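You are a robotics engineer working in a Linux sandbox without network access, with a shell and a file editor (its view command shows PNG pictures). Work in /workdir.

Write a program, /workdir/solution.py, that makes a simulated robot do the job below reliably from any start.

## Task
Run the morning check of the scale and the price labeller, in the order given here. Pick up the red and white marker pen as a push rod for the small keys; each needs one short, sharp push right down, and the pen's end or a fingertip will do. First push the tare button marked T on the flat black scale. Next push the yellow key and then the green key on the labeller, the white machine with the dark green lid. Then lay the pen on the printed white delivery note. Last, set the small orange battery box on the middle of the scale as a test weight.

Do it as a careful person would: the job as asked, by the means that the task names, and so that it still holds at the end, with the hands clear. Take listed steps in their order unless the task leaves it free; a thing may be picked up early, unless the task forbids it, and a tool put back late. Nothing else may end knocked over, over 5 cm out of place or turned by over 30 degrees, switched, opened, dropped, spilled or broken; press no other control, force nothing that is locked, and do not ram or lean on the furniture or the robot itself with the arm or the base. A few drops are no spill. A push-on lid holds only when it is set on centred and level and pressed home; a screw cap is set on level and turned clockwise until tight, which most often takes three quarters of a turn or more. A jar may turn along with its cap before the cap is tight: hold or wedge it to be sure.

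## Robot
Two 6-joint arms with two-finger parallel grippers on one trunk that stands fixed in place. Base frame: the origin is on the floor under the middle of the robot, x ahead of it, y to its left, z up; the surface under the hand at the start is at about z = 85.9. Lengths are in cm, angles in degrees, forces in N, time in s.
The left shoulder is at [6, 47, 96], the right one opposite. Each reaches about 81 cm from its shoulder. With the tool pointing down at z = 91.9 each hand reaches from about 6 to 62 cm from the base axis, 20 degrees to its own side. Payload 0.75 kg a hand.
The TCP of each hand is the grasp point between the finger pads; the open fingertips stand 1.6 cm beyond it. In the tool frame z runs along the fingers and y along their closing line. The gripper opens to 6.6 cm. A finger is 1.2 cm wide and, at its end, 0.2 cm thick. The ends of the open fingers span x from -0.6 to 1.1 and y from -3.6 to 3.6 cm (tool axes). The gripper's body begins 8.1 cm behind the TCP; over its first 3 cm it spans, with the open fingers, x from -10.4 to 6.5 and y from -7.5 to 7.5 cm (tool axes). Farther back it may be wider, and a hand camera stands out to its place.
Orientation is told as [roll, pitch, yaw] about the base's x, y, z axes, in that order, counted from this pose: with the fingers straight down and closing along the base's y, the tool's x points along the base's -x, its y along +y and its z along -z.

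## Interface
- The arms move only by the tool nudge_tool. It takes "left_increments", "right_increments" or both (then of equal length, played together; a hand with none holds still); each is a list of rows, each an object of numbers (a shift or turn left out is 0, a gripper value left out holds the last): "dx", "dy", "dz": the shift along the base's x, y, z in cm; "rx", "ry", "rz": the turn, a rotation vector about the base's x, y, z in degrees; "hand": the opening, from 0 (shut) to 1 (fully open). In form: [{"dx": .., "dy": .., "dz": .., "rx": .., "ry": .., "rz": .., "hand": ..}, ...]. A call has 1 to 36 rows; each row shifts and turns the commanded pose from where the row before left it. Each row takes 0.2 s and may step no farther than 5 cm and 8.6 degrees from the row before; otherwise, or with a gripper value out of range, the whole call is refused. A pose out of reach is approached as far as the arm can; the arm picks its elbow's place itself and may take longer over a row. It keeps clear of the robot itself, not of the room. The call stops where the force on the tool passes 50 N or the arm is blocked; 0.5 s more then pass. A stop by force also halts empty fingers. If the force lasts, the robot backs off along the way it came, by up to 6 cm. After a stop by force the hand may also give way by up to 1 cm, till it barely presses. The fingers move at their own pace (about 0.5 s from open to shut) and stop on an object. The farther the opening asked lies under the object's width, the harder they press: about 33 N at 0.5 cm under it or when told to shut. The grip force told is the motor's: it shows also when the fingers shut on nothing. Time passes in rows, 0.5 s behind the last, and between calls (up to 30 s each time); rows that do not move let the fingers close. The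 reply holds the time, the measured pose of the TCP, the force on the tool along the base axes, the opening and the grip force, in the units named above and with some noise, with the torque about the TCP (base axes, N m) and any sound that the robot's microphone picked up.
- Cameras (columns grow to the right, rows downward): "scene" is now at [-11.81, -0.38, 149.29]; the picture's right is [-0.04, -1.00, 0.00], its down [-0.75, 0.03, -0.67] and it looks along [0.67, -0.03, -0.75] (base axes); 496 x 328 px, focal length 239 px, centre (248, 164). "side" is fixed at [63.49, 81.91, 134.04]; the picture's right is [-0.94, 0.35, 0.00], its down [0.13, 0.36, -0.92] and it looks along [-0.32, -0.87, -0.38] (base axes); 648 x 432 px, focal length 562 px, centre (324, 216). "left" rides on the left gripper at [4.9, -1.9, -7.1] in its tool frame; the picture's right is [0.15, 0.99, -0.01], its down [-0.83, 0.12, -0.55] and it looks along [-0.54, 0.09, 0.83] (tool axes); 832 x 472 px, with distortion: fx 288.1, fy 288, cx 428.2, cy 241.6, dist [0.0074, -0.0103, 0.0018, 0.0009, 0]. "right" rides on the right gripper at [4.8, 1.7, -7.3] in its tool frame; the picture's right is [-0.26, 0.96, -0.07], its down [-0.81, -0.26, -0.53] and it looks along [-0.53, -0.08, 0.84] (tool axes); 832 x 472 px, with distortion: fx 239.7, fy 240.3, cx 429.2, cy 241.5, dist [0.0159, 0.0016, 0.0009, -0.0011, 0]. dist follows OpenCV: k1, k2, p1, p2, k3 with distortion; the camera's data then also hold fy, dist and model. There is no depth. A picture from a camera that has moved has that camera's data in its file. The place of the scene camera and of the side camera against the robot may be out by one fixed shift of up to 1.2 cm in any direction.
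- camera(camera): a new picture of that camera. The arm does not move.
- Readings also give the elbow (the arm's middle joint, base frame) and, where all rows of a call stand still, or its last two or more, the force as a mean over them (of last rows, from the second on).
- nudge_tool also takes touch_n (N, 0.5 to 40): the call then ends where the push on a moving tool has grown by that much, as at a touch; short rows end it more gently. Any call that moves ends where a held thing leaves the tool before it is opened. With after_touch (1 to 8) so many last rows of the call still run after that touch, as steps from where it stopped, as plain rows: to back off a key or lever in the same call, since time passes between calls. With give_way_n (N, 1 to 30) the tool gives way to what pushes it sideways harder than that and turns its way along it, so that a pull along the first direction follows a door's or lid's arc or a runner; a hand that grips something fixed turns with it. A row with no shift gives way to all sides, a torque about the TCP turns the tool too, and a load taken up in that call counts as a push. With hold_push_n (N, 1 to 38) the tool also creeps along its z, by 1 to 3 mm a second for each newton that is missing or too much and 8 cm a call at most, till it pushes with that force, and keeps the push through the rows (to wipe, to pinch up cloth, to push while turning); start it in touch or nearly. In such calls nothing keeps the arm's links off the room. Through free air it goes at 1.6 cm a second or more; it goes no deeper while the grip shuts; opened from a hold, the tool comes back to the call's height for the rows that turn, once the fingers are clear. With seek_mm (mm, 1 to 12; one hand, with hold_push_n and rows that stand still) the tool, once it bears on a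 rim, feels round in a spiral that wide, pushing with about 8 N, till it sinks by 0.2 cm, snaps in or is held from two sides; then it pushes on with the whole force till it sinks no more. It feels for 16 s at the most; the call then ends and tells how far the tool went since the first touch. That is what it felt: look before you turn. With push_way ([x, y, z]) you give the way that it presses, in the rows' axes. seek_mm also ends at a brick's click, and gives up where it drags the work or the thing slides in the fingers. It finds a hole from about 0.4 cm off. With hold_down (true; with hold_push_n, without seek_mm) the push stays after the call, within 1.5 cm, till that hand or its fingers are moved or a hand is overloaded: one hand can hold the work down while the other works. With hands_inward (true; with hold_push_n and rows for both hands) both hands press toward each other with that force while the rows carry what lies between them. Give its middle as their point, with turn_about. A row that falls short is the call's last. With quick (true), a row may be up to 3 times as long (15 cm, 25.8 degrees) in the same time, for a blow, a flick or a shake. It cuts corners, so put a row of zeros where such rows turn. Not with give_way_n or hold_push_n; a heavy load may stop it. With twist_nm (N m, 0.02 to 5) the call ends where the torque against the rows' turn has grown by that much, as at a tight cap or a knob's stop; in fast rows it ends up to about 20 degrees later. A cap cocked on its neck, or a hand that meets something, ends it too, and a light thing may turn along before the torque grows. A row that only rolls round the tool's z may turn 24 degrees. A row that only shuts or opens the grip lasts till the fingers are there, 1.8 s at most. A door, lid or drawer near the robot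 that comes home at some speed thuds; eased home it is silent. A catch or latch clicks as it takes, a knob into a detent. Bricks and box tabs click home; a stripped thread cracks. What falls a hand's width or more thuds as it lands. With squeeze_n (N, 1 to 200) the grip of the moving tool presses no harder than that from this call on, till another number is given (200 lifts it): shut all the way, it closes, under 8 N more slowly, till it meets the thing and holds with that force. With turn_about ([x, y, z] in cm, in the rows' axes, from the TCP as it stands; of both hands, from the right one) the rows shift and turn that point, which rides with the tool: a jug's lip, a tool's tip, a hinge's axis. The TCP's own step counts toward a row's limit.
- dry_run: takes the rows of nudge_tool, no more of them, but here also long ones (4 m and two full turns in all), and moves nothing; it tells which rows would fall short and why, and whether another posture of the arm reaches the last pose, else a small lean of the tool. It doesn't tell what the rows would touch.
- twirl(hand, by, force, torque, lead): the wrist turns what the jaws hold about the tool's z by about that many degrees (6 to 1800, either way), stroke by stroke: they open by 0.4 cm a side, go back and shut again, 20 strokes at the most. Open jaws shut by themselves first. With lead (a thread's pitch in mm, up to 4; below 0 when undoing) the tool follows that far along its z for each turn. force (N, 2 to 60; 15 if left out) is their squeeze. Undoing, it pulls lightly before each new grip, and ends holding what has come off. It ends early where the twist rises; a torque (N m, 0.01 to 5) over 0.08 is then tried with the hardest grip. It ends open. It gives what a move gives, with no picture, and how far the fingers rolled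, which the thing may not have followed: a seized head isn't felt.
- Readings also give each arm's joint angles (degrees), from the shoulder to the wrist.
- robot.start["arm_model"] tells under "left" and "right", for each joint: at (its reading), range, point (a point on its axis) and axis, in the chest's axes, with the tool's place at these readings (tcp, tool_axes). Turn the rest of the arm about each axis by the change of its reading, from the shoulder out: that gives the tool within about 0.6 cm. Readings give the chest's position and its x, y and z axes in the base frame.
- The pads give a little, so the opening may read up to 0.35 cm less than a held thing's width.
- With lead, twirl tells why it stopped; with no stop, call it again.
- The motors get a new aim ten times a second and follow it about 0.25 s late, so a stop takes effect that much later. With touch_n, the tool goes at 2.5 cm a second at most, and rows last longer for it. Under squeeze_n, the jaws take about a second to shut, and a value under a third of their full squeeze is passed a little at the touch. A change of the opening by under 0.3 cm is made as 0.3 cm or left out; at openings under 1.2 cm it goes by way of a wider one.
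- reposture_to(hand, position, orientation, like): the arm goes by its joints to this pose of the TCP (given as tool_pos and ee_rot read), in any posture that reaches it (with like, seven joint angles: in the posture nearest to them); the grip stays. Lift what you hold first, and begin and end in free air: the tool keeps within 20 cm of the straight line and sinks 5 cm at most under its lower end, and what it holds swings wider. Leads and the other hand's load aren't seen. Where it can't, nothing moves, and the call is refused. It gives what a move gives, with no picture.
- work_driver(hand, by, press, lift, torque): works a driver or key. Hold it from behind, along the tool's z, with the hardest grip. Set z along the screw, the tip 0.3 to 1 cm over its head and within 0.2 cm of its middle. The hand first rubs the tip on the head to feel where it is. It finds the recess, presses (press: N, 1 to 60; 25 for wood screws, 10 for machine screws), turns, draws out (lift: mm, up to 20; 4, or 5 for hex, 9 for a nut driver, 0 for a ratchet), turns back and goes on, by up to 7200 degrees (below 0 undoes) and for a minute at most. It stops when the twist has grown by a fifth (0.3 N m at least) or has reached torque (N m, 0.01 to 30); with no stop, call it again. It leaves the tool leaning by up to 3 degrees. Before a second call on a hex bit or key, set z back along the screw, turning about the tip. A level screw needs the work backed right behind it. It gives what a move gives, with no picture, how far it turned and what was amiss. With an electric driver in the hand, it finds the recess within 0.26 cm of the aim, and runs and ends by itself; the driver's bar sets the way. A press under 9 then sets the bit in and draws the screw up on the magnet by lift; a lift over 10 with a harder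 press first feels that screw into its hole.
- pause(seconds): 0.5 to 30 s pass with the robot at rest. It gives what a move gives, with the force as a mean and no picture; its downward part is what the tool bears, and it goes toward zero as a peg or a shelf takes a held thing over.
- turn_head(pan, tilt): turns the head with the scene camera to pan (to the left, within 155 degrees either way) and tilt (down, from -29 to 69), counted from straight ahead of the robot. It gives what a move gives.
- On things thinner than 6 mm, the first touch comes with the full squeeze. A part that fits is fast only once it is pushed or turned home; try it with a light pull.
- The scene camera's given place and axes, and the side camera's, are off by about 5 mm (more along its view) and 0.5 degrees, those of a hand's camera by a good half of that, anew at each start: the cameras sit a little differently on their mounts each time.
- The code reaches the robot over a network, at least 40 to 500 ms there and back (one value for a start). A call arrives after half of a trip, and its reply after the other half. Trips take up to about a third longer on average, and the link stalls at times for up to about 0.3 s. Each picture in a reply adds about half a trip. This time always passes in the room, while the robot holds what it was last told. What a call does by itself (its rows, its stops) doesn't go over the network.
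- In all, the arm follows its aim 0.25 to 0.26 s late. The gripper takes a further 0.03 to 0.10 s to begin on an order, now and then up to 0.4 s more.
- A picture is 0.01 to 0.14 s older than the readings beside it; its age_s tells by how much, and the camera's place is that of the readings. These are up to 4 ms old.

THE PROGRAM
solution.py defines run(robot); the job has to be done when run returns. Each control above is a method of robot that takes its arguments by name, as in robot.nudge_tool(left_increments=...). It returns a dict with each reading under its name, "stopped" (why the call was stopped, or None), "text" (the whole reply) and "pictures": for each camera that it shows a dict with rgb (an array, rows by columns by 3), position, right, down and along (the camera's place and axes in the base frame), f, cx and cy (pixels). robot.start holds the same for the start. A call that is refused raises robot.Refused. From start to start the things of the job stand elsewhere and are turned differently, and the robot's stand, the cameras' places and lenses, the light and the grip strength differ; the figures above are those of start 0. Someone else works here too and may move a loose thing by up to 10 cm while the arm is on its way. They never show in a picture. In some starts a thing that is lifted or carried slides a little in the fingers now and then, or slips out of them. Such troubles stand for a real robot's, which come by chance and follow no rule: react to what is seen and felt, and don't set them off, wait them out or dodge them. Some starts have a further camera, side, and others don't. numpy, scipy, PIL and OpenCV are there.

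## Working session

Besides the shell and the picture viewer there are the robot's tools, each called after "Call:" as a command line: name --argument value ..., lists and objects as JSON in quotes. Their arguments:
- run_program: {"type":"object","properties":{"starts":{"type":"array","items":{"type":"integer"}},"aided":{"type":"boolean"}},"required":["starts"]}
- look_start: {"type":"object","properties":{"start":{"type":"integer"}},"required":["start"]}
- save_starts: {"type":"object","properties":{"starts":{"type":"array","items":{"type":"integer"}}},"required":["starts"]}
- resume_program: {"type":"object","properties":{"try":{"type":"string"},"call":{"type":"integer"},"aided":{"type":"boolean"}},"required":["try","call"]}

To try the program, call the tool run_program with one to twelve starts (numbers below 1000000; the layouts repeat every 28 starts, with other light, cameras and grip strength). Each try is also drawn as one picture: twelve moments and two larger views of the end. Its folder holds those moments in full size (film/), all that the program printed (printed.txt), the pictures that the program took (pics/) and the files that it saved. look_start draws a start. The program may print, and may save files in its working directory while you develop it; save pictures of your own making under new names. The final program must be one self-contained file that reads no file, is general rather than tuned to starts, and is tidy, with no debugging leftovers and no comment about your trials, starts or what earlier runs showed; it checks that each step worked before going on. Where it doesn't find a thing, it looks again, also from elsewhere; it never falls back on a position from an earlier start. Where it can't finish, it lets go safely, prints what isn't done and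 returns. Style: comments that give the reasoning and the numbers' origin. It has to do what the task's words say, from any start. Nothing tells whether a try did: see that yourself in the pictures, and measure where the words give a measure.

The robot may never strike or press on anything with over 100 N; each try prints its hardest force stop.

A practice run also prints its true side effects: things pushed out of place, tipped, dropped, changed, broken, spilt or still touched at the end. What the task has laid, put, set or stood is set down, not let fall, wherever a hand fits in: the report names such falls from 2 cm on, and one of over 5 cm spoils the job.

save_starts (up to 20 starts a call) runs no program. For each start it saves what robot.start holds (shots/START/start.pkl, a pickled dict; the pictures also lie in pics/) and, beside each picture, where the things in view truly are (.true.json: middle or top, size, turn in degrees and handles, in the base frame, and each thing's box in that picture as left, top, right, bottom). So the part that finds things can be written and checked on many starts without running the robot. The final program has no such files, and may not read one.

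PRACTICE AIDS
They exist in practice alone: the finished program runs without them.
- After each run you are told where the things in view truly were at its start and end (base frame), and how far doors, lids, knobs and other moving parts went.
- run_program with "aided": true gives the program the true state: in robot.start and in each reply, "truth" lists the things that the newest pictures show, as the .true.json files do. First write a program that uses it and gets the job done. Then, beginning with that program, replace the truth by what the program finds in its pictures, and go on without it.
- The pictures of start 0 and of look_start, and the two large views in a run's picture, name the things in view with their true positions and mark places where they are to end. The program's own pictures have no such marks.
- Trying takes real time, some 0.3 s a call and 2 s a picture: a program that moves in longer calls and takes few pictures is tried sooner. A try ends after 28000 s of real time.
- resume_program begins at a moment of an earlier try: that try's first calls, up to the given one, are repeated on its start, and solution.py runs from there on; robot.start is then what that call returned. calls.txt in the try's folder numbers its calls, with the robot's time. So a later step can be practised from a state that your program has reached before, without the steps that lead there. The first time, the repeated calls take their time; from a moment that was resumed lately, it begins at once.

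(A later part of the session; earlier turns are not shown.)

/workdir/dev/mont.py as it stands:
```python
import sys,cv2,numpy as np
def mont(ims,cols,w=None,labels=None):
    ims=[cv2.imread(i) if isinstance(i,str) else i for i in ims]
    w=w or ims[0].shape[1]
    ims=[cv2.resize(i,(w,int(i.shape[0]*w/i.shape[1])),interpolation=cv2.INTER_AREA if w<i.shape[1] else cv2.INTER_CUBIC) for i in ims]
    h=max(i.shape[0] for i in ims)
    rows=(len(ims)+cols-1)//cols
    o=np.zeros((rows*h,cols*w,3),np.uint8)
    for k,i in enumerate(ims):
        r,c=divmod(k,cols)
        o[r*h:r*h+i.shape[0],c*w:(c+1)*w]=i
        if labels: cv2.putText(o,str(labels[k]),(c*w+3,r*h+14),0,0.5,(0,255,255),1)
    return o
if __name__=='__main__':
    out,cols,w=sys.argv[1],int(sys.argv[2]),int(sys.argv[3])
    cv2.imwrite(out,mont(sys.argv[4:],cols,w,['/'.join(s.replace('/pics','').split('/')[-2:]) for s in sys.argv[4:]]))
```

```bash
cd /workdir; python3 - <<'E'
import json,glob,pickle,os
import numpy as np
for s in [3,21]:
    T={}
    for f in glob.glob(f'shots/{s}/pics/*.true.json'):
        for t in json.load(open(f))['things']: T[t['name']]=t
    for t in T.values(): print(t)
for s in sorted(int(x) for x in os.listdir('shots')):
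    T={}
    for f in glob.glob(f'shots/{s}/pics/*.true.json'):
        for t in json.load(open(f))['things']: T[t['name']]=t
    d=pickle.load(open(f'shots/{s}/start.pkl','rb'))
    sc=T['kitchen scale']; a=np.radians(sc['yaw']); R=np.array([[np.cos(a),np.sin(a)],[-np.sin(a),np.cos(a)]])
    tb=np.array(T['kitchen scale tare button']['centre'])-sc['centre']
    pan=np.array(T['kitchen scale pan']['top'])-sc['centre']
    k=np.array(T['print key']['centre'])-T['clear key']['centre']
    p=d['pictures']
    print(s,sc['size'],(R@tb[:2]).round(1),(R@pan[:2]).round(1),'keys',np.linalg.norm(k).round(1),round(T['print key']['centre'][2]-sc['foot_top_z'][0],1),'L',np.round(d['left_tool_pos']),np.round(d['left_ee_rot']),'R',np.round(d['right_tool_pos']),np.round(d['right_ee_rot']),p['scene']['position'].round(),p['scene']['f'],p['left']['f'],p['right']['f'],p['left']['rgb'].shape[:2])
E
```

```text
{'name': 'marker pen', 'centre': [36.8, 25.6, 87.3], 'size': [13.5, 2.0, 1.8], 'yaw': 66.0, 'tilt': 0, 'foot_top_z': [86.3, 88.2], 'box': [420, 150, 486, 220]}
{'name': 'kitchen scale tare button', 'centre': [44.2, -21.3, 88.3], 'handles': [[44.2, -21.3, 88.4]], 'moves': 'slides', 'axis': [0.0, 0.0, -1.0], 'now': -0.0, 'shut_open': [0.0, 0.2], 'box': [73, 106, 94, 124]}
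{'name': 'clear key', 'centre': [59.7, -10.5, 96.5], 'handles': [[59.7, -10.5, 96.7]], 'moves': 'slides', 'axis': [0.0, 0.0, -1.0], 'now': -0.0, 'shut_open': [0.0, 0.2]}
{'name': 'print key', 'centre': [59.5, -5.0, 96.5], 'handles': [[59.5, -5.0, 96.7]], 'moves': 'slides', 'axis': [0.0, 0.0, -1.0], 'now': -0.0, 'shut_open': [0.0, 0.2]}
{'name': 'delivery note', 'centre': [53.5, 36.2, 86.4], 'size': [21.0, 14.8, 0.0], 'yaw': -77.0, 'tilt': 0, 'foot_top_z': [86.3, 86.4], 'box': [409, 242, 529, 302]}
{'name': 'battery box', 'centre': [26.8, 12.0, 88.3], 'size': [9.5, 5.2, 4.0], 'yaw': 87.0, 'tilt': 0, 'foot_top_z': [86.3, 90.3], 'box': [336, 5, 438, 114]}
{'name': 'kitchen scale pan', 'top': [40.7, -10.1, 88.1], 'size': [14.6, 14.0], 'yaw': -10.0}
{'name': 'kitchen scale', 'centre': [40.3, -11.9, 87.2], 'size': [17.0, 22.0, 1.8], 'yaw': -10.0, 'tilt': 0, 'foot_top_z': [86.3, 88.1], 'box': [24, -6, 273, 182]}
{'name': 'boxed bulb', 'centre': [68.5, 24.1, 92.1], 'size': [6.0, 6.0, 11.5], 'yaw': -43.0, 'tilt': 0, 'foot_top_z': [86.3, 97.8], 'box': [359, 294, 403, 364]}
{'name': 'price labeller', 'centre': [64.7, -13.8, 97.1], 'size': [24.0, 21.5, 21.5], 'yaw': -88.0, 'tilt': 0, 'foot_top_z': [86.3, 107.8], 'box': [-17, 249, 268, 379]}
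{'name': 'labeller roll lid', 'centre': [68.3, -7.7, 96.9], 'handles': [[62.2, -7.9, 98.0]], 'moves': 'turns', 'axis': [-0.04, 1.0, 0.0], 'pivot': [75.0, -7.4, 96.8], 'now': -0.0, 'shut_open': [0.0, 105.0], 'box': [137, 280, 241, 342]}
{'name': 'right bench drawer', 'centre': [40.5, -30.8, 74.4], 'handles': [[23.2, -31.4, 75.8]], 'moves': 'slides', 'axis': [-1.0, -0.04, 0.0], 'now': 0.0, 'shut_open': [0.0, 33.0]}
{'name': 'marker pen', 'centre': [39.5, 39.3, 87.4], 'size': [13.5, 2.0, 1.8], 'yaw': 106.0, 'tilt': 0, 'foot_top_z': [86.5, 88.3], 'box': [480, 217, 571, 236]}
{'name': 'kitchen scale tare button', 'centre': [45.5, -18.6, 88.4], 'handles': [[45.5, -18.6, 88.6]], 'moves': 'slides', 'axis': [0.0, 0.0, -1.0], 'now': -0.0, 'shut_open': [0.0, 0.2], 'box': [86, 122, 105, 138]}
{'name': 'clear key', 'centre': [58.1, -8.3, 96.7], 'handles': [[58.1, -8.3, 96.8]], 'moves': 'slides', 'axis': [0.0, 0.0, -1.0], 'now': -0.0, 'shut_open': [0.0, 0.2]}
{'name': 'print key', 'centre': [58.0, -2.8, 96.7], 'handles': [[58.0, -2.8, 96.8]], 'moves': 'slides', 'axis': [0.0, 0.0, -1.0], 'now': -0.0, 'shut_open': [0.0, 0.2]}
{'name': 'delivery note', 'centre': [52.4, 22.5, 86.5], 'size': [21.0, 14.8, 0.0], 'yaw': 105.0, 'tilt': 0, 'foot_top_z': [86.5, 86.5], 'box': [334, 211, 465, 287]}
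{'name': 'battery box', 'centre': [34.3, 22.4, 88.5], 'size': [9.5, 5.2, 4.0], 'yaw': 159.0, 'tilt': 0, 'foot_top_z': [86.5, 90.5], 'box': [397, 112, 482, 201]}
{'name': 'kitchen scale pan', 'top': [39.1, -8.7, 88.3], 'size': [14.6, 14.0], 'yaw': 5.0}
{'name': 'kitchen scale', 'centre': [39.3, -10.5, 87.4], 'size': [17.0, 22.0, 1.8], 'yaw': 5.0, 'tilt': 0, 'foot_top_z': [86.5, 88.3], 'box': [-3, -12, 264, 187]}
{'name': 'price labeller', 'centre': [63.0, -11.8, 97.3], 'size': [24.0, 21.5, 21.5], 'yaw': -89.0, 'tilt': 0, 'foot_top_z': [86.5, 108.0], 'box': [56, 185, 201, 225]}
{'name': 'labeller roll lid', 'centre': [66.7, -5.7, 97.1], 'handles': [[60.6, -5.8, 98.2]], 'moves': 'turns', 'axis': [-0.01, 1.0, 0.0], 'pivot': [73.4, -5.7, 97.0], 'now': -0.0, 'shut_open': [0.0, 105.0]}
{'name': 'boxed bulb', 'centre': [67.3, 26.6, 92.3], 'size': [6.0, 6.0, 11.5], 'yaw': -86.0, 'tilt': 0, 'foot_top_z': [86.5, 98.0], 'box': [367, 297, 411, 373]}
{'name': 'right bench drawer', 'centre': [38.3, -28.1, 74.6], 'handles': [[21.0, -28.3, 76.0]], 'moves': 'slides', 'axis': [-1.0, -0.01, 0.0], 'now': 0.0, 'shut_open': [0.0, 33.0]}
0 [17.0, 22.0, 1.8] [ 5.5 -8.6] [-0.1  1.7] keys 5.5 10.2 L [ 28.   7. 112.] [1. 0. 0.] R [ 28. -21. 112.] [-0.  0.  0.] [-12.  -0. 149.] 238.7 288.1 239.7 (472, 832)
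1 [17.0, 22.0, 1.8] [ 5.6 -8.7] [0.1 1.8] keys 5.5 10.2 L [ 29.   5. 112.] [1. 0. 0.] R [ 26. -13. 112.] [-1.  0.  0.] [-13.   2. 148.] 226.4 220.9 251.0 (472, 832)
2 [17.0, 22.0, 1.8] [ 5.5 -8.6] [-0.1  1.7] keys 5.5 10.2 L [ 27.  11. 111.] [1. 0. 0.] R [ 32. -16. 111.] [-0.  0.  0.] [-11.   2. 151.] 229.3 286.1 336.5 (472, 832)
3 [17.0, 22.0, 1.8] [ 5.5 -8.6] [0.1 1.8] keys 5.5 10.2 L [ 31.  17. 112.] [1. 0. 0.] R [ 27. -11. 112.] [-1.  0.  0.] [-12.   1. 150.] 200.2 219.8 244.7 (472, 832)
4 [17.0, 22.0, 1.8] [ 5.4 -8.7] [-0.1  1.8] keys 5.5 10.1 L [ 28.   9. 112.] [ 1.  0. -0.] R [ 26. -13. 112.] [-0.  0.  0.] [-12.  -1. 149.] 219.4 268.0 249.2 (472, 832)
5 [17.0, 22.0, 1.8] [ 5.5 -8.6] [0.1 1.8] keys 5.5 10.2 L [ 28.   7. 112.] [ 1.  0. -0.] R [ 30. -18. 112.] [-1.  0.  0.] [-12.  -1. 149.] 204.5 201.5 232.7 (472, 832)
6 [17.0, 22.0, 1.8] [ 5.5 -8.6] [0.1 1.8] keys 5.5 10.1 L [ 31.  17. 111.] [0. 0. 0.] R [ 27. -11. 111.] [-1.  0. -0.] [-11.   2. 151.] 255.8 245.2 228.3 (472, 832)
7 [17.0, 22.0, 1.8] [ 5.5 -8.6] [0.1 1.8] keys 5.5 10.2 L [ 27.  64. 112.] [-1.  1.  0.] R [ 31. -17. 112.] [-0.  0.  0.] [-12.   2. 150.] 196.1 219.2 235.0 (472, 832)
8 [17.0, 22.0, 1.8] [ 5.6 -8.5] [-0.   1.8] keys 5.4 10.2 L [ 27.  10. 112.] [ 1.  0. -0.] R [ 27. -12. 112.] [-0.  0.  0.] [-11.  -1. 150.] 215.3 262.3 254.9 (472, 832)
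9 [17.0, 22.0, 1.8] [ 5.5 -8.5] [-0.1  1.8] keys 5.5 10.2 L [ 31.  18. 112.] [0. 0. 0.] R [ 28.  -6. 112.] [-1.  0.  0.] [-12.  -1. 150.] 201.9 237.4 229.0 (472, 832)
10 [17.0, 22.0, 1.8] [ 5.5 -8.7] [0.  1.8] keys 5.5 10.2 L [ 27.   9. 112.] [0. 0. 0.] R [ 28.  -8. 112.] [-1.  0.  0.] [-12.   2. 149.] 228.9 249.8 226.4 (472, 832)
11 [17.0, 22.0, 1.8] [ 5.5 -8.6] [-0.   1.8] keys 5.5 10.1 L [ 28.   9. 112.] [1. 0. 0.] R [ 30. -19. 112.] [-0.  0.  0.] [-12.   1. 150.] 208.0 255.4 239.1 (472, 832)
12 [17.0, 22.0, 1.8] [ 5.5 -8.6] [-0.   1.7] keys 5.5 10.2 L [ 30.  18. 112.] [ 0.  0. -0.] R [ 29.  -5. 111.] [-1.  0.  0.] [-12.   3. 150.] 238.4 283.0 259.3 (472, 832)
13 [17.0, 22.0, 1.8] [ 5.4 -8.6] [-0.1  1.8] keys 5.5 10.2 L [ 27.  10. 112.] [1. 0. 0.] R [ 31. -17. 113.] [-0.  0.  0.] [-11.   1. 151.] 189.7 232.3 267.6 (472, 832)
14 [17.0, 22.0, 1.8] [ 5.5 -8.6] [-0.   1.8] keys 5.5 10.2 L [ 26.  12. 111.] [1. 0. 0.] R [ 28.  -9. 111.] [-1.  0.  0.] [-12.   1. 150.] 185.9 266.0 215.1 (472, 832)
15 [17.0, 22.0, 1.8] [ 5.5 -8.7] [-0.   1.8] keys 5.4 10.2 L [ 26.  12. 112.] [1. 0. 0.] R [ 28.  -8. 112.] [-1.  0.  0.] [-11.   0. 150.] 233.6 255.5 325.2 (472, 832)
16 [17.0, 22.0, 1.8] [ 5.5 -8.5] [0.  1.8] keys 5.5 10.2 L [ 31.  18. 116.] [1. 0. 0.] R [ 29.  -5. 112.] [-1.  0.  0.] [-13.   4. 149.] 207.7 254.3 249.5 (472, 832)
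17 [17.0, 22.0, 1.8] [ 5.5 -8.6] [0.  1.8] keys 5.5 10.2 L [ 29.   6. 113.] [1. 0. 0.] R [ 30. -19. 113.] [-0.  0.  0.] [-11.   1. 151.] 219.9 281.9 255.3 (472, 832)
18 [17.0, 22.0, 1.8] [ 5.5 -8.6] [0.  1.8] keys 5.5 10.2 L [ 26.  13. 111.] [1. 0. 0.] R [ 28.  -9. 111.] [-1.  0.  0.] [-12.   4. 151.] 193.8 269.9 237.9 (472, 832)
19 [17.0, 22.0, 1.8] [ 5.5 -8.5] [-0.   1.8] keys 5.5 10.2 L [ 31.  18. 112.] [0. 0. 0.] R [ 27. -10. 112.] [-1.  0.  0.] [-13.   3. 149.] 185.4 272.0 240.9 (472, 832)
20 [17.0, 22.0, 1.8] [ 5.5 -8.5] [-0.   1.8] keys 5.5 10.1 L [ 26.  13. 112.] [1. 0. 0.] R [ 27. -10. 112.] [-1.  0.  0.] [-11.   1. 150.] 232.0 260.4 282.0 (472, 832)
21 [17.0, 22.0, 1.8] [ 5.5 -8.6] [-0.   1.8] keys 5.5 10.2 L [ 30.  19. 112.] [ 1.  0. -0.] R [ 28.  -9. 112.] [-1.  0.  0.] [-12.   2. 149.] 256.9 251.9 243.7 (472, 832)
22 [17.0, 22.0, 1.8] [ 5.6 -8.5] [0.  1.8] keys 5.5 10.2 L [ 28.   6. 111.] [ 1.  0. -0.] R [ 28. -21. 116.] [-0.  0.  0.] [-11.  -2. 151.] 219.4 286.6 292.3 (472, 832)
23 [17.0, 22.0, 1.8] [ 5.5 -8.6] [0.1 1.8] keys 5.5 10.2 L [ 30.  20. 112.] [0. 0. 0.] R [ 28.  -9. 112.] [-1.  0.  0.] [-11.   1. 151.] 200.0 231.3 251.8 (472, 832)
24 [17.0, 22.0, 1.8] [ 5.5 -8.5] [0.  1.8] keys 5.5 10.1 L [ 30.  18. 112.] [0. 0. 0.] R [ 28.  -9. 112.] [-1.  0.  0.] [-13.   3. 149.] 247.9 262.9 258.6 (472, 832)
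25 [17.0, 22.0, 1.8] [ 5.4 -8.6] [-0.   1.8] keys 5.5 10.2 L [ 26.  12. 113.] [1. 0. 0.] R [ 27. -11. 113.] [-1.  0.  0.] [-12.  -1. 149.] 197.2 290.8 260.7 (472, 832)
26 [17.0, 22.0, 1.8] [ 5.5 -8.5] [-0.   1.8] keys 5.5 10.1 L [ 33.  26. 112.] [0. 0. 0.] R [ 28.  -9. 112.] [-1.  0.  0.] [-11.  -0. 150.] 188.1 266.2 254.6 (472, 832)
27 [17.0, 22.0, 1.8] [ 5.4 -8.6] [0.  1.8] keys 5.5 10.2 L [ 27.  10. 112.] [1. 0. 0.] R [ 31. -18. 116.] [-0.  0.  0.] [-11.  -1. 151.] 199.6 280.2 293.8 (472, 832)
28 [17.0, 22.0, 1.8] [ 5.5 -8.6] [-0.1  1.7] keys 5.5 10.2 L [ 27.  10. 112.] [ 1.  0. -0.] R [ 29. -21. 112.] [-0.  0.  0.] [-12.  -1. 149.] 209.9 272.6 273.7 (472, 832)
29 [17.0, 22.0, 1.8] [ 5.6 -8.7] [0.1 1.8] keys 5.5 10.2 L [ 28.   7. 112.] [1. 0. 0.] R [ 26. -14. 116.] [-0.  0.  0.] [-12.   1. 150.] 247.7 248.5 258.2 (472, 832)
30 [17.0, 22.0, 1.8] [ 5.4 -8.7] [-0.   1.8] keys 5.5 10.2 L [ 27.  10. 111.] [1. 0. 0.] R [ 27. -10. 114.] [-0.  0.  0.] [-11.  -0. 151.] 210.1 206.2 217.8 (472, 832)
31 [17.0, 22.0, 1.8] [ 5.5 -8.6] [0.1 1.8] keys 5.5 10.2 L [ 26.  12. 112.] [1. 0. 0.] R [ 28.  -9. 112.] [-1.  0.  0.] [-13.   2. 149.] 243.4 237.0 226.2 (472, 832)
35 [17.0, 22.0, 1.8] [ 5.5 -8.6] [0.1 1.8] keys 5.5 10.2 L [ 27.  64. 112.] [-1.  1.  0.] R [ 31. -18. 112.] [-1.  0.  0.] [-11.  -2. 150.] 236.8 218.7 212.3 (472, 832)
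56 [17.0, 22.0, 1.8] [ 5.6 -8.5] [0.  1.8] keys 5.5 10.2 L [ 28.   6. 112.] [ 1.  0. -0.] R [ 29. -20. 115.] [-1.  0.  0.] [-12.   2. 149.] 211.8 228.1 277.1 (472, 832)
57 [17.0, 22.0, 1.8] [ 5.5 -8.7] [0.1 1.8] keys 5.4 10.2 L [ 28.   8. 112.] [1. 0. 0.] R [ 31. -17. 112.] [-0.  0.  0.] [-12.   1. 149.] 228.0 241.3 251.5 (472, 832)
63 [17.0, 22.0, 1.8] [ 5.5 -8.6] [0.1 1.8] keys 5.5 10.2 L [ 27.  64. 112.] [-1.  1.  0.] R [ 31. -17. 113.] [-0.  0.  0.] [-12.   2. 149.] 191.3 222.2 251.5 (472, 832)
```

```bash
cd /workdir; python3 dev/mont.py dev/m1.png 3 648 $(for i in 1 2 3 5 7 9 12 16 22; do echo shots/$i/pics/000_side.png; done); python3 dev/mont.py dev/m2.png 3 660 $(for i in 1 2 3 5 7 9 12 16 22; do echo shots/$i/pics/000_right.png; done)
```

```text
(no output)
```

View /workdir/dev/m1.png

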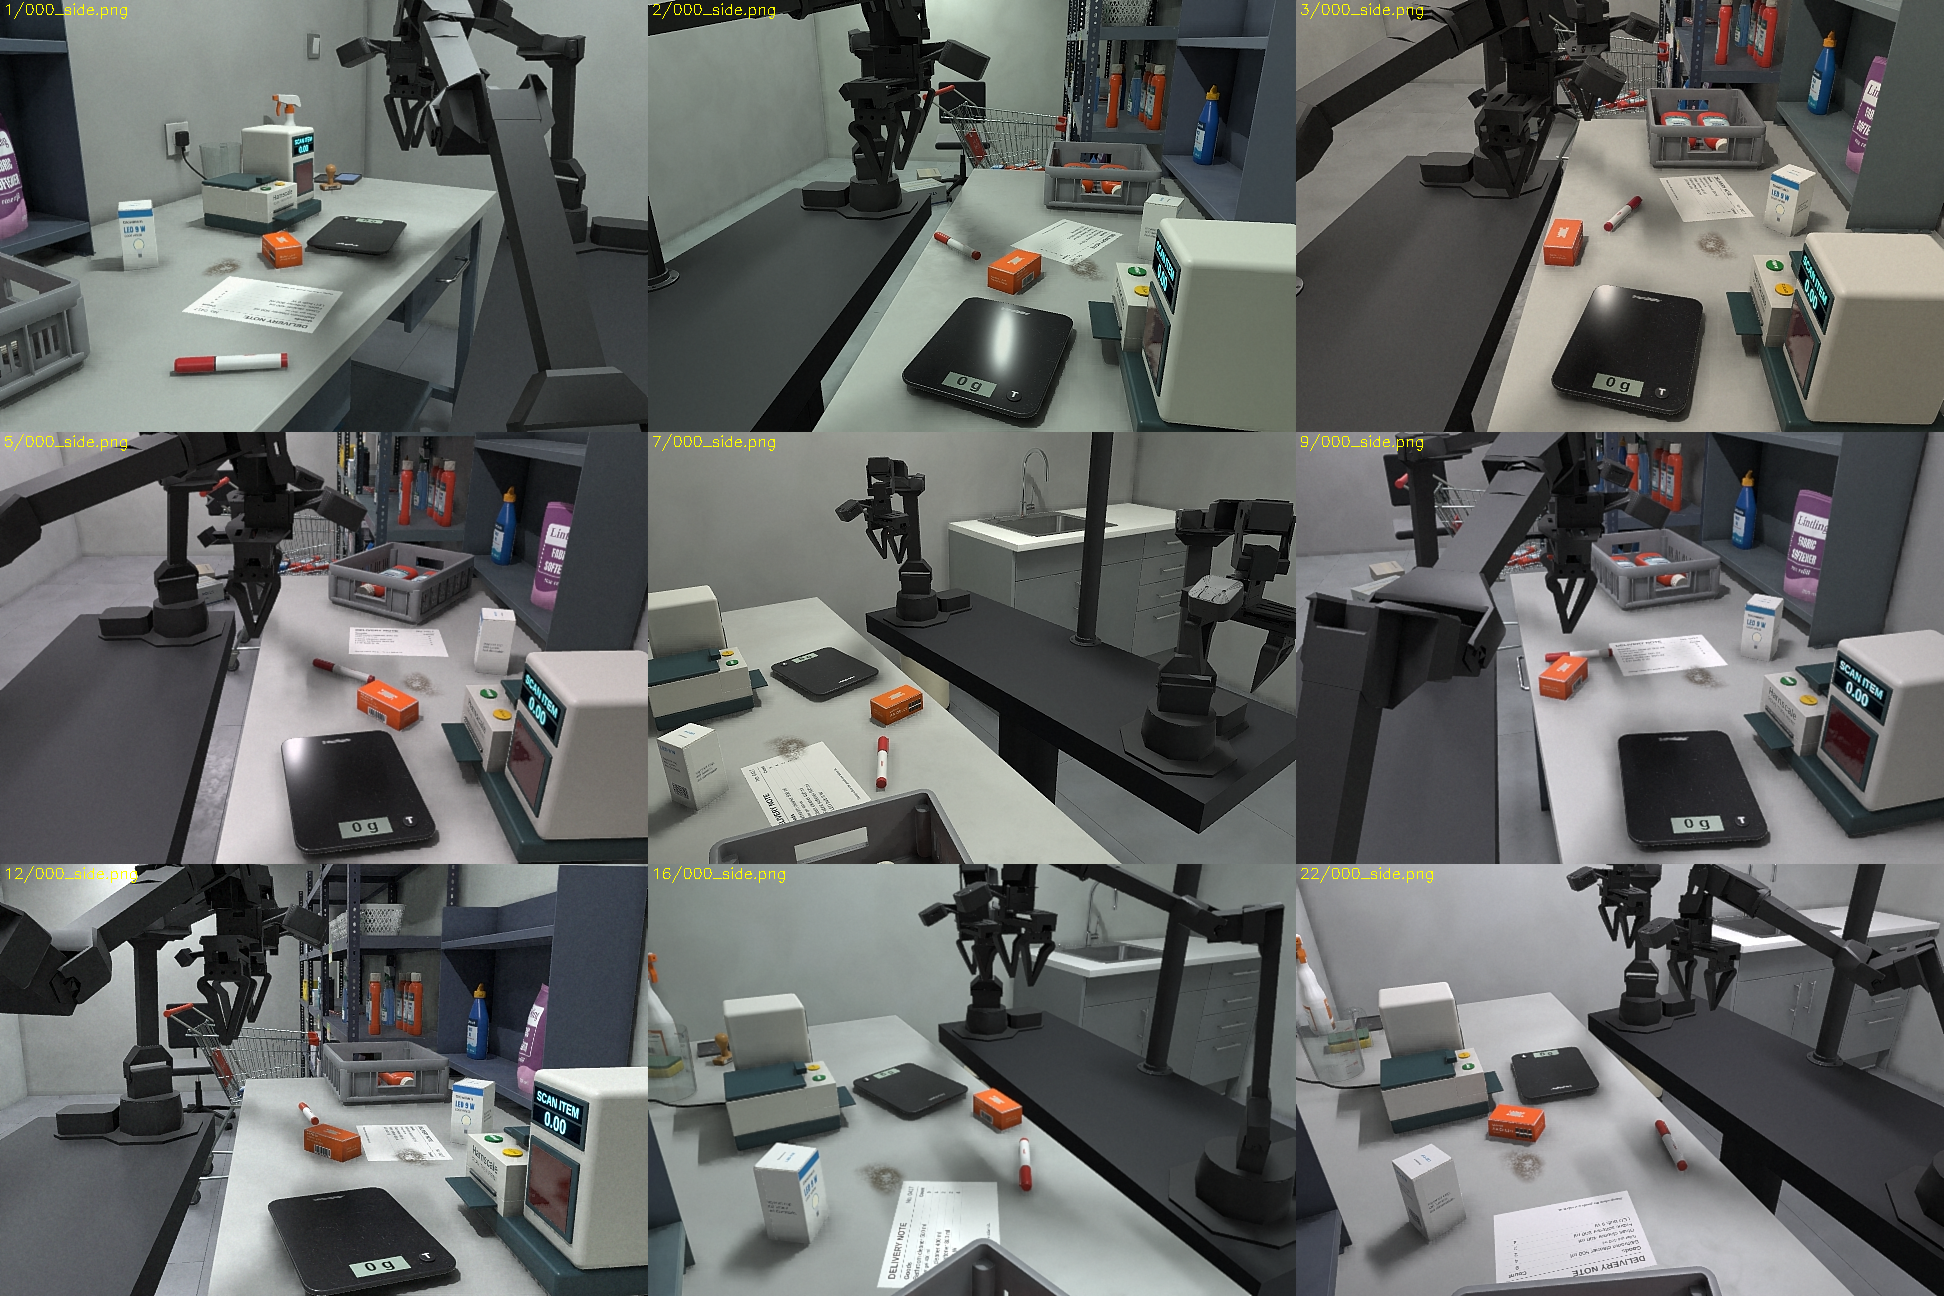

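View /workdir/dev/m2.png

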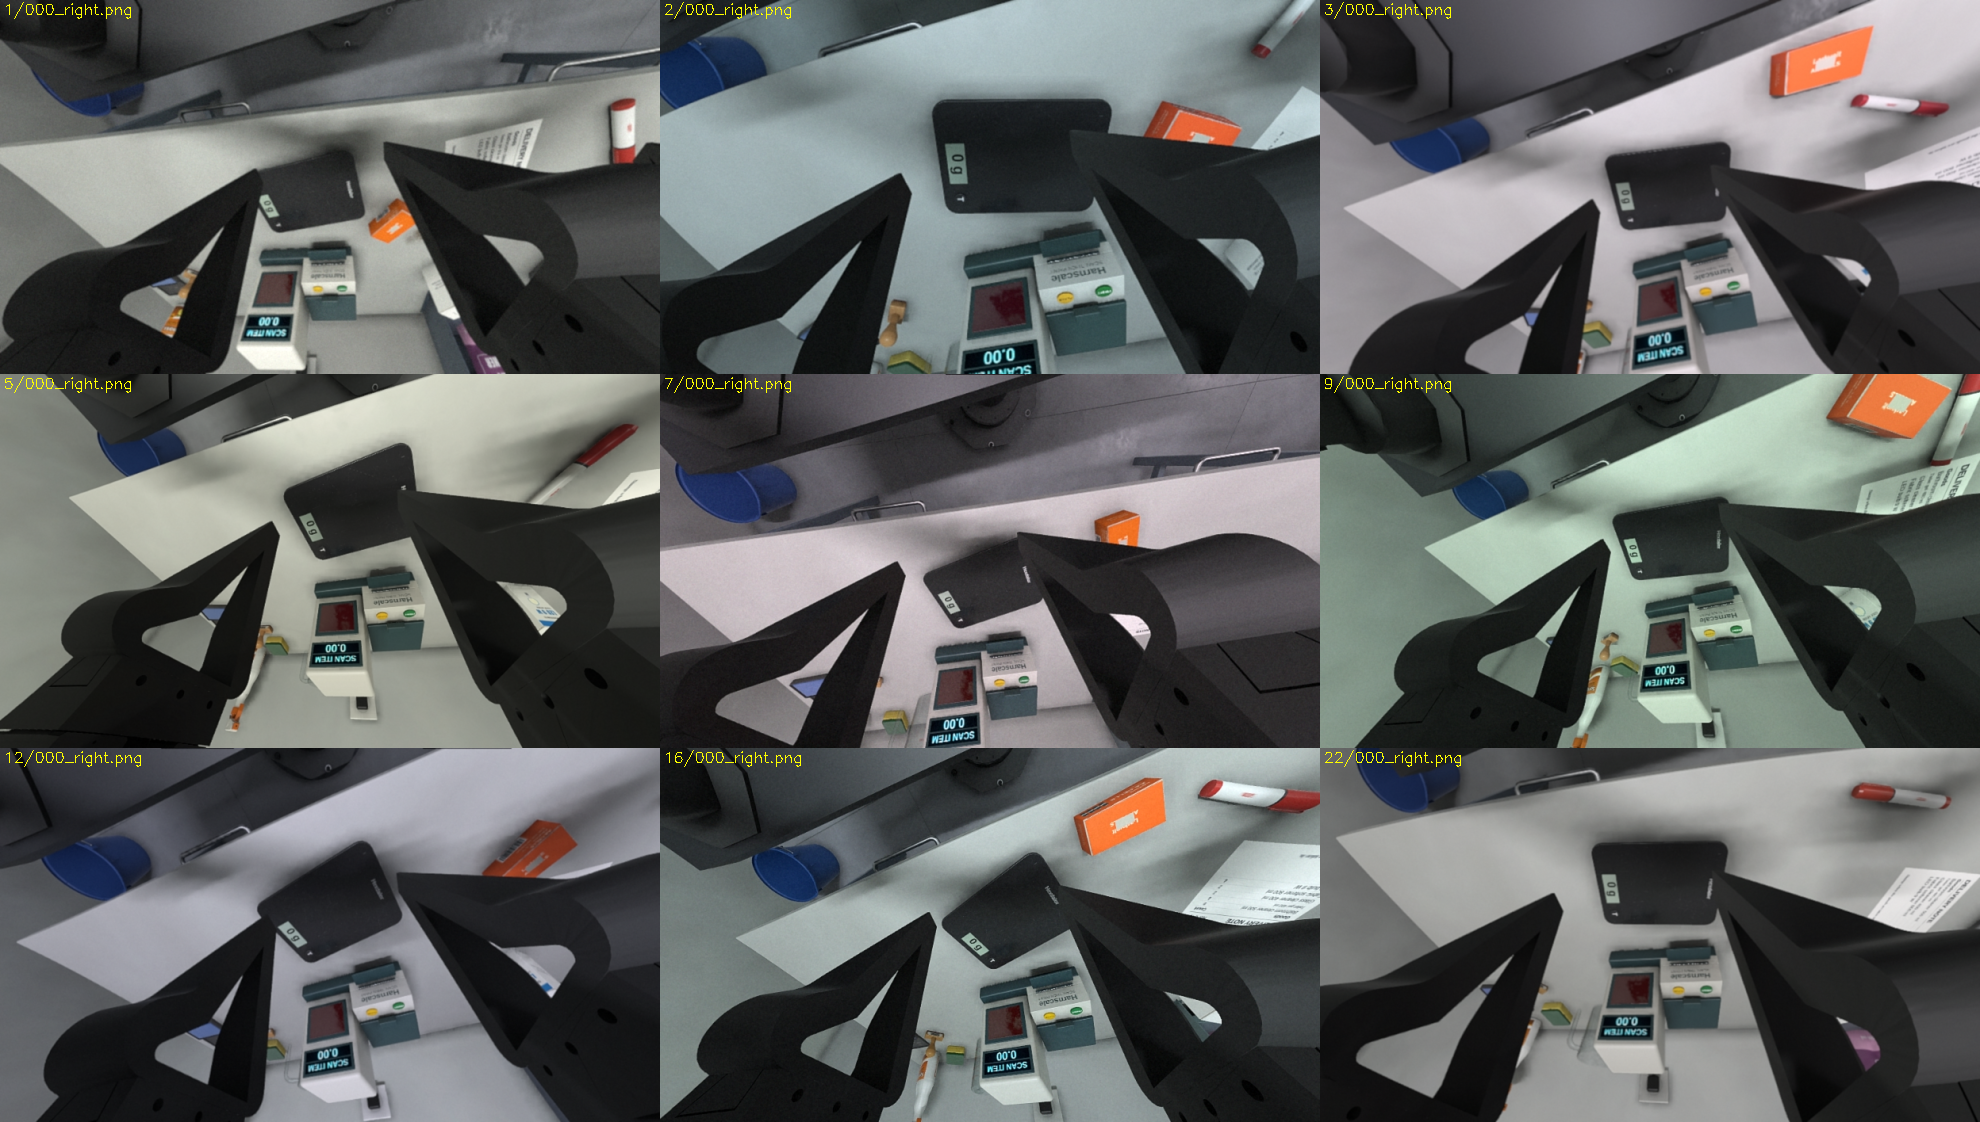

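```bash
cd /workdir; cat > solution.py <<'E'
import numpy as np, time, pickle
def run(robot):
    print([m for m in dir(robot) if not m.startswith('_')])
    def show(r,tag):
        print(tag,'t',r['t'],r['right_tool_pos'],r['right_ee_rot'],r['right_contact_force'],r['right_grip_width'],r['right_gripper_force'],r['stopped'],list(r.get('pictures',{})))
    show(robot.start,'start')
    r=robot.nudge_tool(right_increments=[{}]); show(r,'zero'); print(r['text']); print(list(r))
    r=robot.nudge_tool(right_increments=[{}]); show(r,'zero')
    r=robot.nudge_tool(right_increments=[{'dy':-3}]*8,left_increments=[{'dy':4.5}]*8); show(r,'dy-24')
    r=robot.nudge_tool(right_increments=[{}]); show(r,'zero')
    r=robot.nudge_tool(right_increments=[{}]*3); show(r,'zero3'); print(r['text'])
    r=robot.camera(camera='scene'); print(r['text']); print(list(r))
    for k in range(4):
        r=robot.nudge_tool(right_increments=[{'dx':0.2}]); show(r,'dx.2')
    for k in range(4):
        r=robot.nudge_tool(right_increments=[{'dx':-0.2}]); show(r,'dx-.2')
    for k in range(4):
        r=robot.nudge_tool(right_increments=[{'dz':0.3}]); show(r,'dz.3')
    for k in range(4):
        r=robot.nudge_tool(right_increments=[{'dz':-0.3}]); show(r,'dz-.3')
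    r=robot.nudge_tool(right_increments=[{'dx':3,'dy':1.6,'dz':-1}]*8); show(r,'over')
    r=robot.camera(camera='right')
    r=robot.nudge_tool(right_increments=[{'hand':0}]); show(r,'shut')
    r=robot.camera(camera='right')
    r=robot.nudge_tool(right_increments=[{'dz':-2}]*5); show(r,'down')
    r=robot.camera(camera='right')
    r=robot.camera(camera='side')
    r=robot.dry_run(right_increments=[{'dx':14,'dy':15,'dz':8}]); print(r['text']); print({k:v for k,v in r.items() if k not in('text','truth')})
    r=robot.turn_head(pan=5,tilt=45); show(r,'head')
E
```

```text
(no output)
```

Call:
run_program --starts '[0]' --aided true

```text
start 0: the program ran to its end; ended at 33 s after 31 calls; force stops 0; side effects: none; picture: runs/003_start0/film.png
truly, at the start (base frame, cm): marker pen middle [41.9, 31.1, 86.8], turned -175.0 degrees; kitchen scale tare button middle [52.6, -32.1, 87.8], slid to -0.0 (shut 0.0, open 0.2); clear key middle [67.1, -17.8, 96.1], slid to -0.0 (shut 0.0, open 0.2); print key middle [66.5, -12.3, 96.1], slid to -0.0 (shut 0.0, open 0.2); delivery note middle [56.8, 3.1, 85.9], turned -163.0 degrees; battery box middle [36.7, -3.9, 87.9], turned 38.0 degrees; kitchen scale pan top [49.3, -20.8, 87.7], turned -12.0 degrees; kitchen scale middle [49.0, -22.5, 86.8], turned -12.0 degrees
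truly, at the end (base frame, cm): marker pen middle [41.9, 31.1, 86.8], turned -175.0 degrees; kitchen scale tare button middle [52.6, -32.1, 87.8], slid to -0.0 (shut 0.0, open 0.2); clear key middle [67.1, -17.8, 96.1], slid to -0.0 (shut 0.0, open 0.2); print key middle [66.5, -12.3, 96.1], slid to -0.0 (shut 0.0, open 0.2); delivery note middle [56.8, 3.1, 85.9], turned -163.0 degrees; battery box middle [36.7, -3.9, 87.9], turned 38.0 degrees; kitchen scale pan top [49.3, -20.8, 87.7], turned -12.0 degrees; kitchen scale middle [49.0, -22.5, 86.8], turned -12.0 degrees; right bench drawer middle [49.6, -39.5, 74.0], slid to 0.0 (shut 0.0, open 33.0); price labeller middle [72.4, -20.7, 96.7], turned -83.0 degrees; labeller roll lid middle [75.5, -14.3, 96.5], turned to -0.0 degrees (shut 0.0, open 105.0); ticket roll middle [75.7, -14.2, 92.2], turned -175.0 degrees; bathroom cleaner bottle middle [55.5, 57.3, 89.4], turned 155.0 degrees; bathroom cleaner cap middle [60.6, 43.8, 89.4], turned 155.0 degrees; left bench drawer middle [40.7, 36.0, 74.0], slid to 0.0 (shut 0.0, open 33.0); grey tote middle [60.2, 55.1, 91.4], turned -115.0 degrees
truly, parts that move: kitchen scale tare button slides from 0 (shut) to 2 (open) mm: -0 at the start, -0 to -0 on the way, -0 at the end; clear key slides from 0 (shut) to 2 (open) mm: -0 at the start, -0 to -0 on the way, -0 at the end; print key slides from 0 (shut) to 2 (open) mm: -0 at the start, -0 to -0 on the way, -0 at the end; left bench drawer slides from 0 (shut) to 330 (open) mm: 0 at the start, 0 to 0 on the way, 0 at the end; right bench drawer slides from 0 (shut) to 330 (open) mm: 0 at the start, 0 to 0 on the way, 0 at the end; labeller roll lid turns from 0 (shut) to 105 (open) degrees: -0 at the start, -0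 to -0 on the way, -0 at the end
2.18, 2.51, 6.56]
right_moment: [-0.06, -0.33, -0.07]
right_grip_width: 6.6
right_gripper_force: 0.1
right_joint angles: [4.2, -22.4, 0.0, 101.1, 0.2, 102.2, 4.2]
right_elbow: [0.08, -47.41, 126.0]
right joints allow a turn about the tool's z of: [170.0, -180.0]
chest position: [-0.01, 0.01, 96.0]
chest axes: [[1.0, 0.0, 0.0], [0.0, 1.0, 0.0], [0.0, 0.0, 1.0]]
head pan, tilt: [-2.5, 48.2]
taken
['stopped', 'text', 'taken', 'truth', 'pictures']
dx.2 t 8.4 [29.08, -45.25, 111.89] [0.1, 1.0, 0.0] [6.3, 1.0, -0.1] 6.6 0.1 None []
dx.2 t 9.5 [29.08, -45.25, 111.9] [0.1, 1.0, 0.0] [3.5, 1.7, -0.9] 6.6 0.1 None []
dx.2 t 10.4 [29.08, -45.26, 111.9] [0.1, 1.0, 0.0] [-1.8, 0.0, -6.0] 6.6 0.1 None []
dx.2 t 11.4 [29.13, -45.24, 112.02] [0.2, 0.8, 0.0] [-5.8, -0.5, -8.6] 6.6 0.0 None []
dx-.2 t 12.4 [29.13, -45.23, 112.02] [0.2, 0.8, 0.0] [3.6, 1.7, 2.7] 6.6 0.0 None []
dx-.2 t 13.4 [29.13, -45.23, 112.01] [0.2, 0.8, 0.0] [10.1, 1.3, 7.2] 6.6 0.1 None []
dx-.2 t 14.5 [29.05, -45.23, 111.97] [0.2, 0.9, 0.0] [11.3, -0.1, 6.3] 6.6 0.1 None []
dx-.2 t 15.7 [28.88, -45.25, 111.98] [0.2, 0.9, 0.0] [12.9, 0.9, 6.2] 6.6 0.0 None []
dz.3 t 16.7 [28.68, -45.25, 111.98] [0.1, 1.4, 0.0] [3.5, 0.9, -5.3] 6.6 0.1 None []
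dz.3 t 17.8 [28.64, -45.26, 112.28] [0.1, 1.4, 0.0] [0.7, 1.3, -8.7] 6.6 0.1 None []
dz.3 t 18.8 [28.61, -45.27, 112.65] [0.1, 1.1, 0.0] [-1.1, 1.2, -8.8] 6.6 0.1 None []
dz.3 t 19.8 [28.57, -45.26, 113.03] [0.1, 1.1, 0.0] [-3.3, 1.3, -8.8] 6.6 0.0 None []
dz-.3 t 20.8 [28.59, -45.26, 113.04] [0.2, 1.0, 0.0] [6.0, 1.9, 6.6] 6.6 0.1 None []
dz-.3 t 21.8 [28.63, -45.27, 112.71] [0.1, 1.0, 0.0] [10.4, 1.3, 8.7] 6.6 0.1 None []
dz-.3 t 22.8 [28.71, -45.27, 112.36] [0.1, 1.1, 0.0] [10.8, 1.8, 8.3] 6.6 0.1 None []
dz-.3 t 23.9 [28.74, -45.27, 112.01] [0.1, 1.2, 0.0] [11.8, 0.1, 9.4] 6.6 0.0 None []
over t 26.2 [52.4, -32.96, 104.19] [0.1, 0.6, 0.0] [-21.3, -6.9, -9.4] 6.6 0.0 None []
shut t 28.1 [52.46, -32.73, 104.19] [0.0, 0.7, 0.0] [-22.0, -6.2, -10.2] 0.0 24.5 None []
down t 30.5 [52.36, -32.56, 94.58] [0.1, 0.2, -0.1] [1.9, 0.1, 5.2] 0.0 24.5 None []
right hand would fall short: row 1 (row 1: the arm is stretched; short by 12.5 cm and 0.0 degrees; no clear posture reaches the last pose from here)
{'stopped': None, 'right hand would fall short': 'row 1 (row 1: the arm is stretched; short by 12.5 cm and 0.0 degrees; no clear posture reaches the last pose from here)', 'pictures': {}}
head t 33.2 [52.35, -32.54, 94.51] [0.1, 0.1, -0.1] [2.4, 0.0, 6.6] 0.0 24.7 None []
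```

```bash
cd /workdir; ls runs/003_start0 runs/003_start0/pics runs/003_start0/film; grep -E "^(zero|dy|start|\[)" runs/003_start0/printed.txt | cut -c1-600; sed -n 4,28p runs/003_start0/printed.txt; head -12 runs/003_start0/calls.txt | cut -c1-200
```

```text
runs/003_start0:
calls.txt
film
film.png
pics
printed.txt
solution.py

runs/003_start0/film:
00_0s.png
01_6s.png
02_6s.png
03_7s.png
04_12s.png
05_18s.png
06_18s.png
07_23s.png
08_28s.png
09_33s.png
10_33s.png
11_33s.png

runs/003_start0/pics:
000_left.json
000_left.png
000_right.json
000_right.png
000_scene.json
000_scene.png
000_side.json
000_side.png
007_scene.json
007_scene.png
028_right.json
028_right.png
031_right.json
031_right.png
033_right.json
033_right.png
034_side.json
034_side.png
['Refused', 'start']
start t 0.0 [28.49, -21.13, 111.95] [-0.5, 0.3, 0.0] [-0.3, 0.5, -0.6] 6.6 0.1 None ['scene', 'right', 'left', 'side']
zero t 0.9 [28.48, -21.12, 111.95] [-0.5, 0.3, 0.0] [4.7, 8.0, 7.3] 6.6 0.3 None []
['stopped', 'text', 't', 'left_tool_pos', 'left_ee_rot', 'left_contact_force', 'left_mean force', 'left_moment', 'left_grip_width', 'left_gripper_force', 'left_joint angles', 'left_elbow', 'right_tool_pos', 'right_ee_rot', 'right_contact_force', 'right_mean force', 'right_moment', 'right_grip_width', 'right_gripper_force', 'right_joint angles', 'right_elbow', "right joints allow a turn about the tool's z of", 'chest position', 'chest axes', 'head pan, tilt', 'truth', 'pictures']
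zero t 1.9 [28.48, -21.12, 111.95] [-0.5, 0.3, 0.0] [4.4, 6.4, 7.7] 6.6 0.1 None []
dy-24 t 4.4 [29.14, -45.1, 111.93] [0.1, 0.9, 0.1] [11.5, 1.6, 5.8] 6.6 0.1 None []
zero t 5.5 [29.11, -45.25, 111.89] [0.2, 0.9, 0.0] [12.2, 2.8, 6.2] 6.6 0.1 None []
zero3 t 6.9 [29.11, -45.25, 111.89] [0.2, 0.9, 0.0] [12.0, 3.0, 7.4] 6.6 0.1 None []
['stopped', 'text', 'taken', 'truth', 'pictures']
t: 0.9
left_tool_pos: [28.17, 6.97, 111.93]
left_ee_rot: [0.7, 0.3, 0.0]
left_contact_force: [-9.4, 16.2, -13.7]
left_mean force: [-8.78, 15.32, -12.73]
left_moment: [-0.3, -0.24, 0.02]
left_grip_width: 6.6
left_gripper_force: 0.1
left_joint angles: [61.0, 25.4, 0.0, 42.4, 0.0, 113.0, 61.0]
left_elbow: [14.81, 31.1, 120.62]
right_tool_pos: [28.48, -21.12, 111.95]
right_ee_rot: [-0.5, 0.3, 0.0]
right_contact_force: [4.7, 8.0, 7.3]
right_mean force: [4.44, 6.25, 7.02]
right_moment: [-0.34, 0.1, -0.05]
right_grip_width: 6.6
right_gripper_force: 0.3
right_joint angles: [49.1, -1.7, 0.0, 80.6, 0.0, 101.7, 48.9]
right_elbow: [9.3, -43.2, 126.2]
right joints allow a turn about the tool's z of: [120.0, -220.0]
chest position: [-0.01, 0.01, 96.0]
chest axes: [[1.0, 0.0, 0.0], [0.0, 1.0, 0.0], [0.0, 0.0, 1.0]]
head pan, tilt: [-2.5, 48.2]
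['stopped', 'text', 't', 'left_tool_pos', 'left_ee_rot', 'left_contact_force', 'left_mean force', 'left_moment', 'left_grip_width', 'left_gripper_force', 'left_joint angles', 'left_elbow', 'right_tool_pos', 'right_ee_rot', 'right_contact_force', 'right_mean force', 'right_moment', 'right_grip_width', 'right_gripper_force', 'right_joint angles', 'right_elbow', "right joints allow a turn about the tool's z of", 'chest position', 'chest axes', 'head pan, tilt', 'truth', 'pictures']
zero t 1.9 [28.48, -21.12, 111.95] [-0.5, 0.3, 0.0] [4.4, 6.4, 7.7] 6.6 0.1 None []
1 0.9 s nudge_tool
2 1.9 s nudge_tool
3 4.4 s nudge_tool
4 5.5 s nudge_tool
5 6.9 s nudge_tool
6 7.2 s camera
7 8.4 s nudge_tool
8 9.5 s nudge_tool
9 10.4 s nudge_tool
10 11.4 s nudge_tool
11 12.4 s nudge_tool
12 13.4 s nudge_tool
```

```bash
cd /workdir; python3 dev/mont.py dev/m1.png 2 832 runs/003_start0/pics/0[1-9]*.png runs/003_start0/pics/00[1-9]*.png 2>&1 | tail -1 || true; ls runs/003_start0/pics
```

```text
000_left.json
000_left.png
000_right.json
000_right.png
000_scene.json
000_scene.png
000_side.json
000_side.png
007_scene.json
007_scene.png
028_right.json
028_right.png
031_right.json
031_right.png
033_right.json
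033_right.png
034_side.json
034_side.png
```

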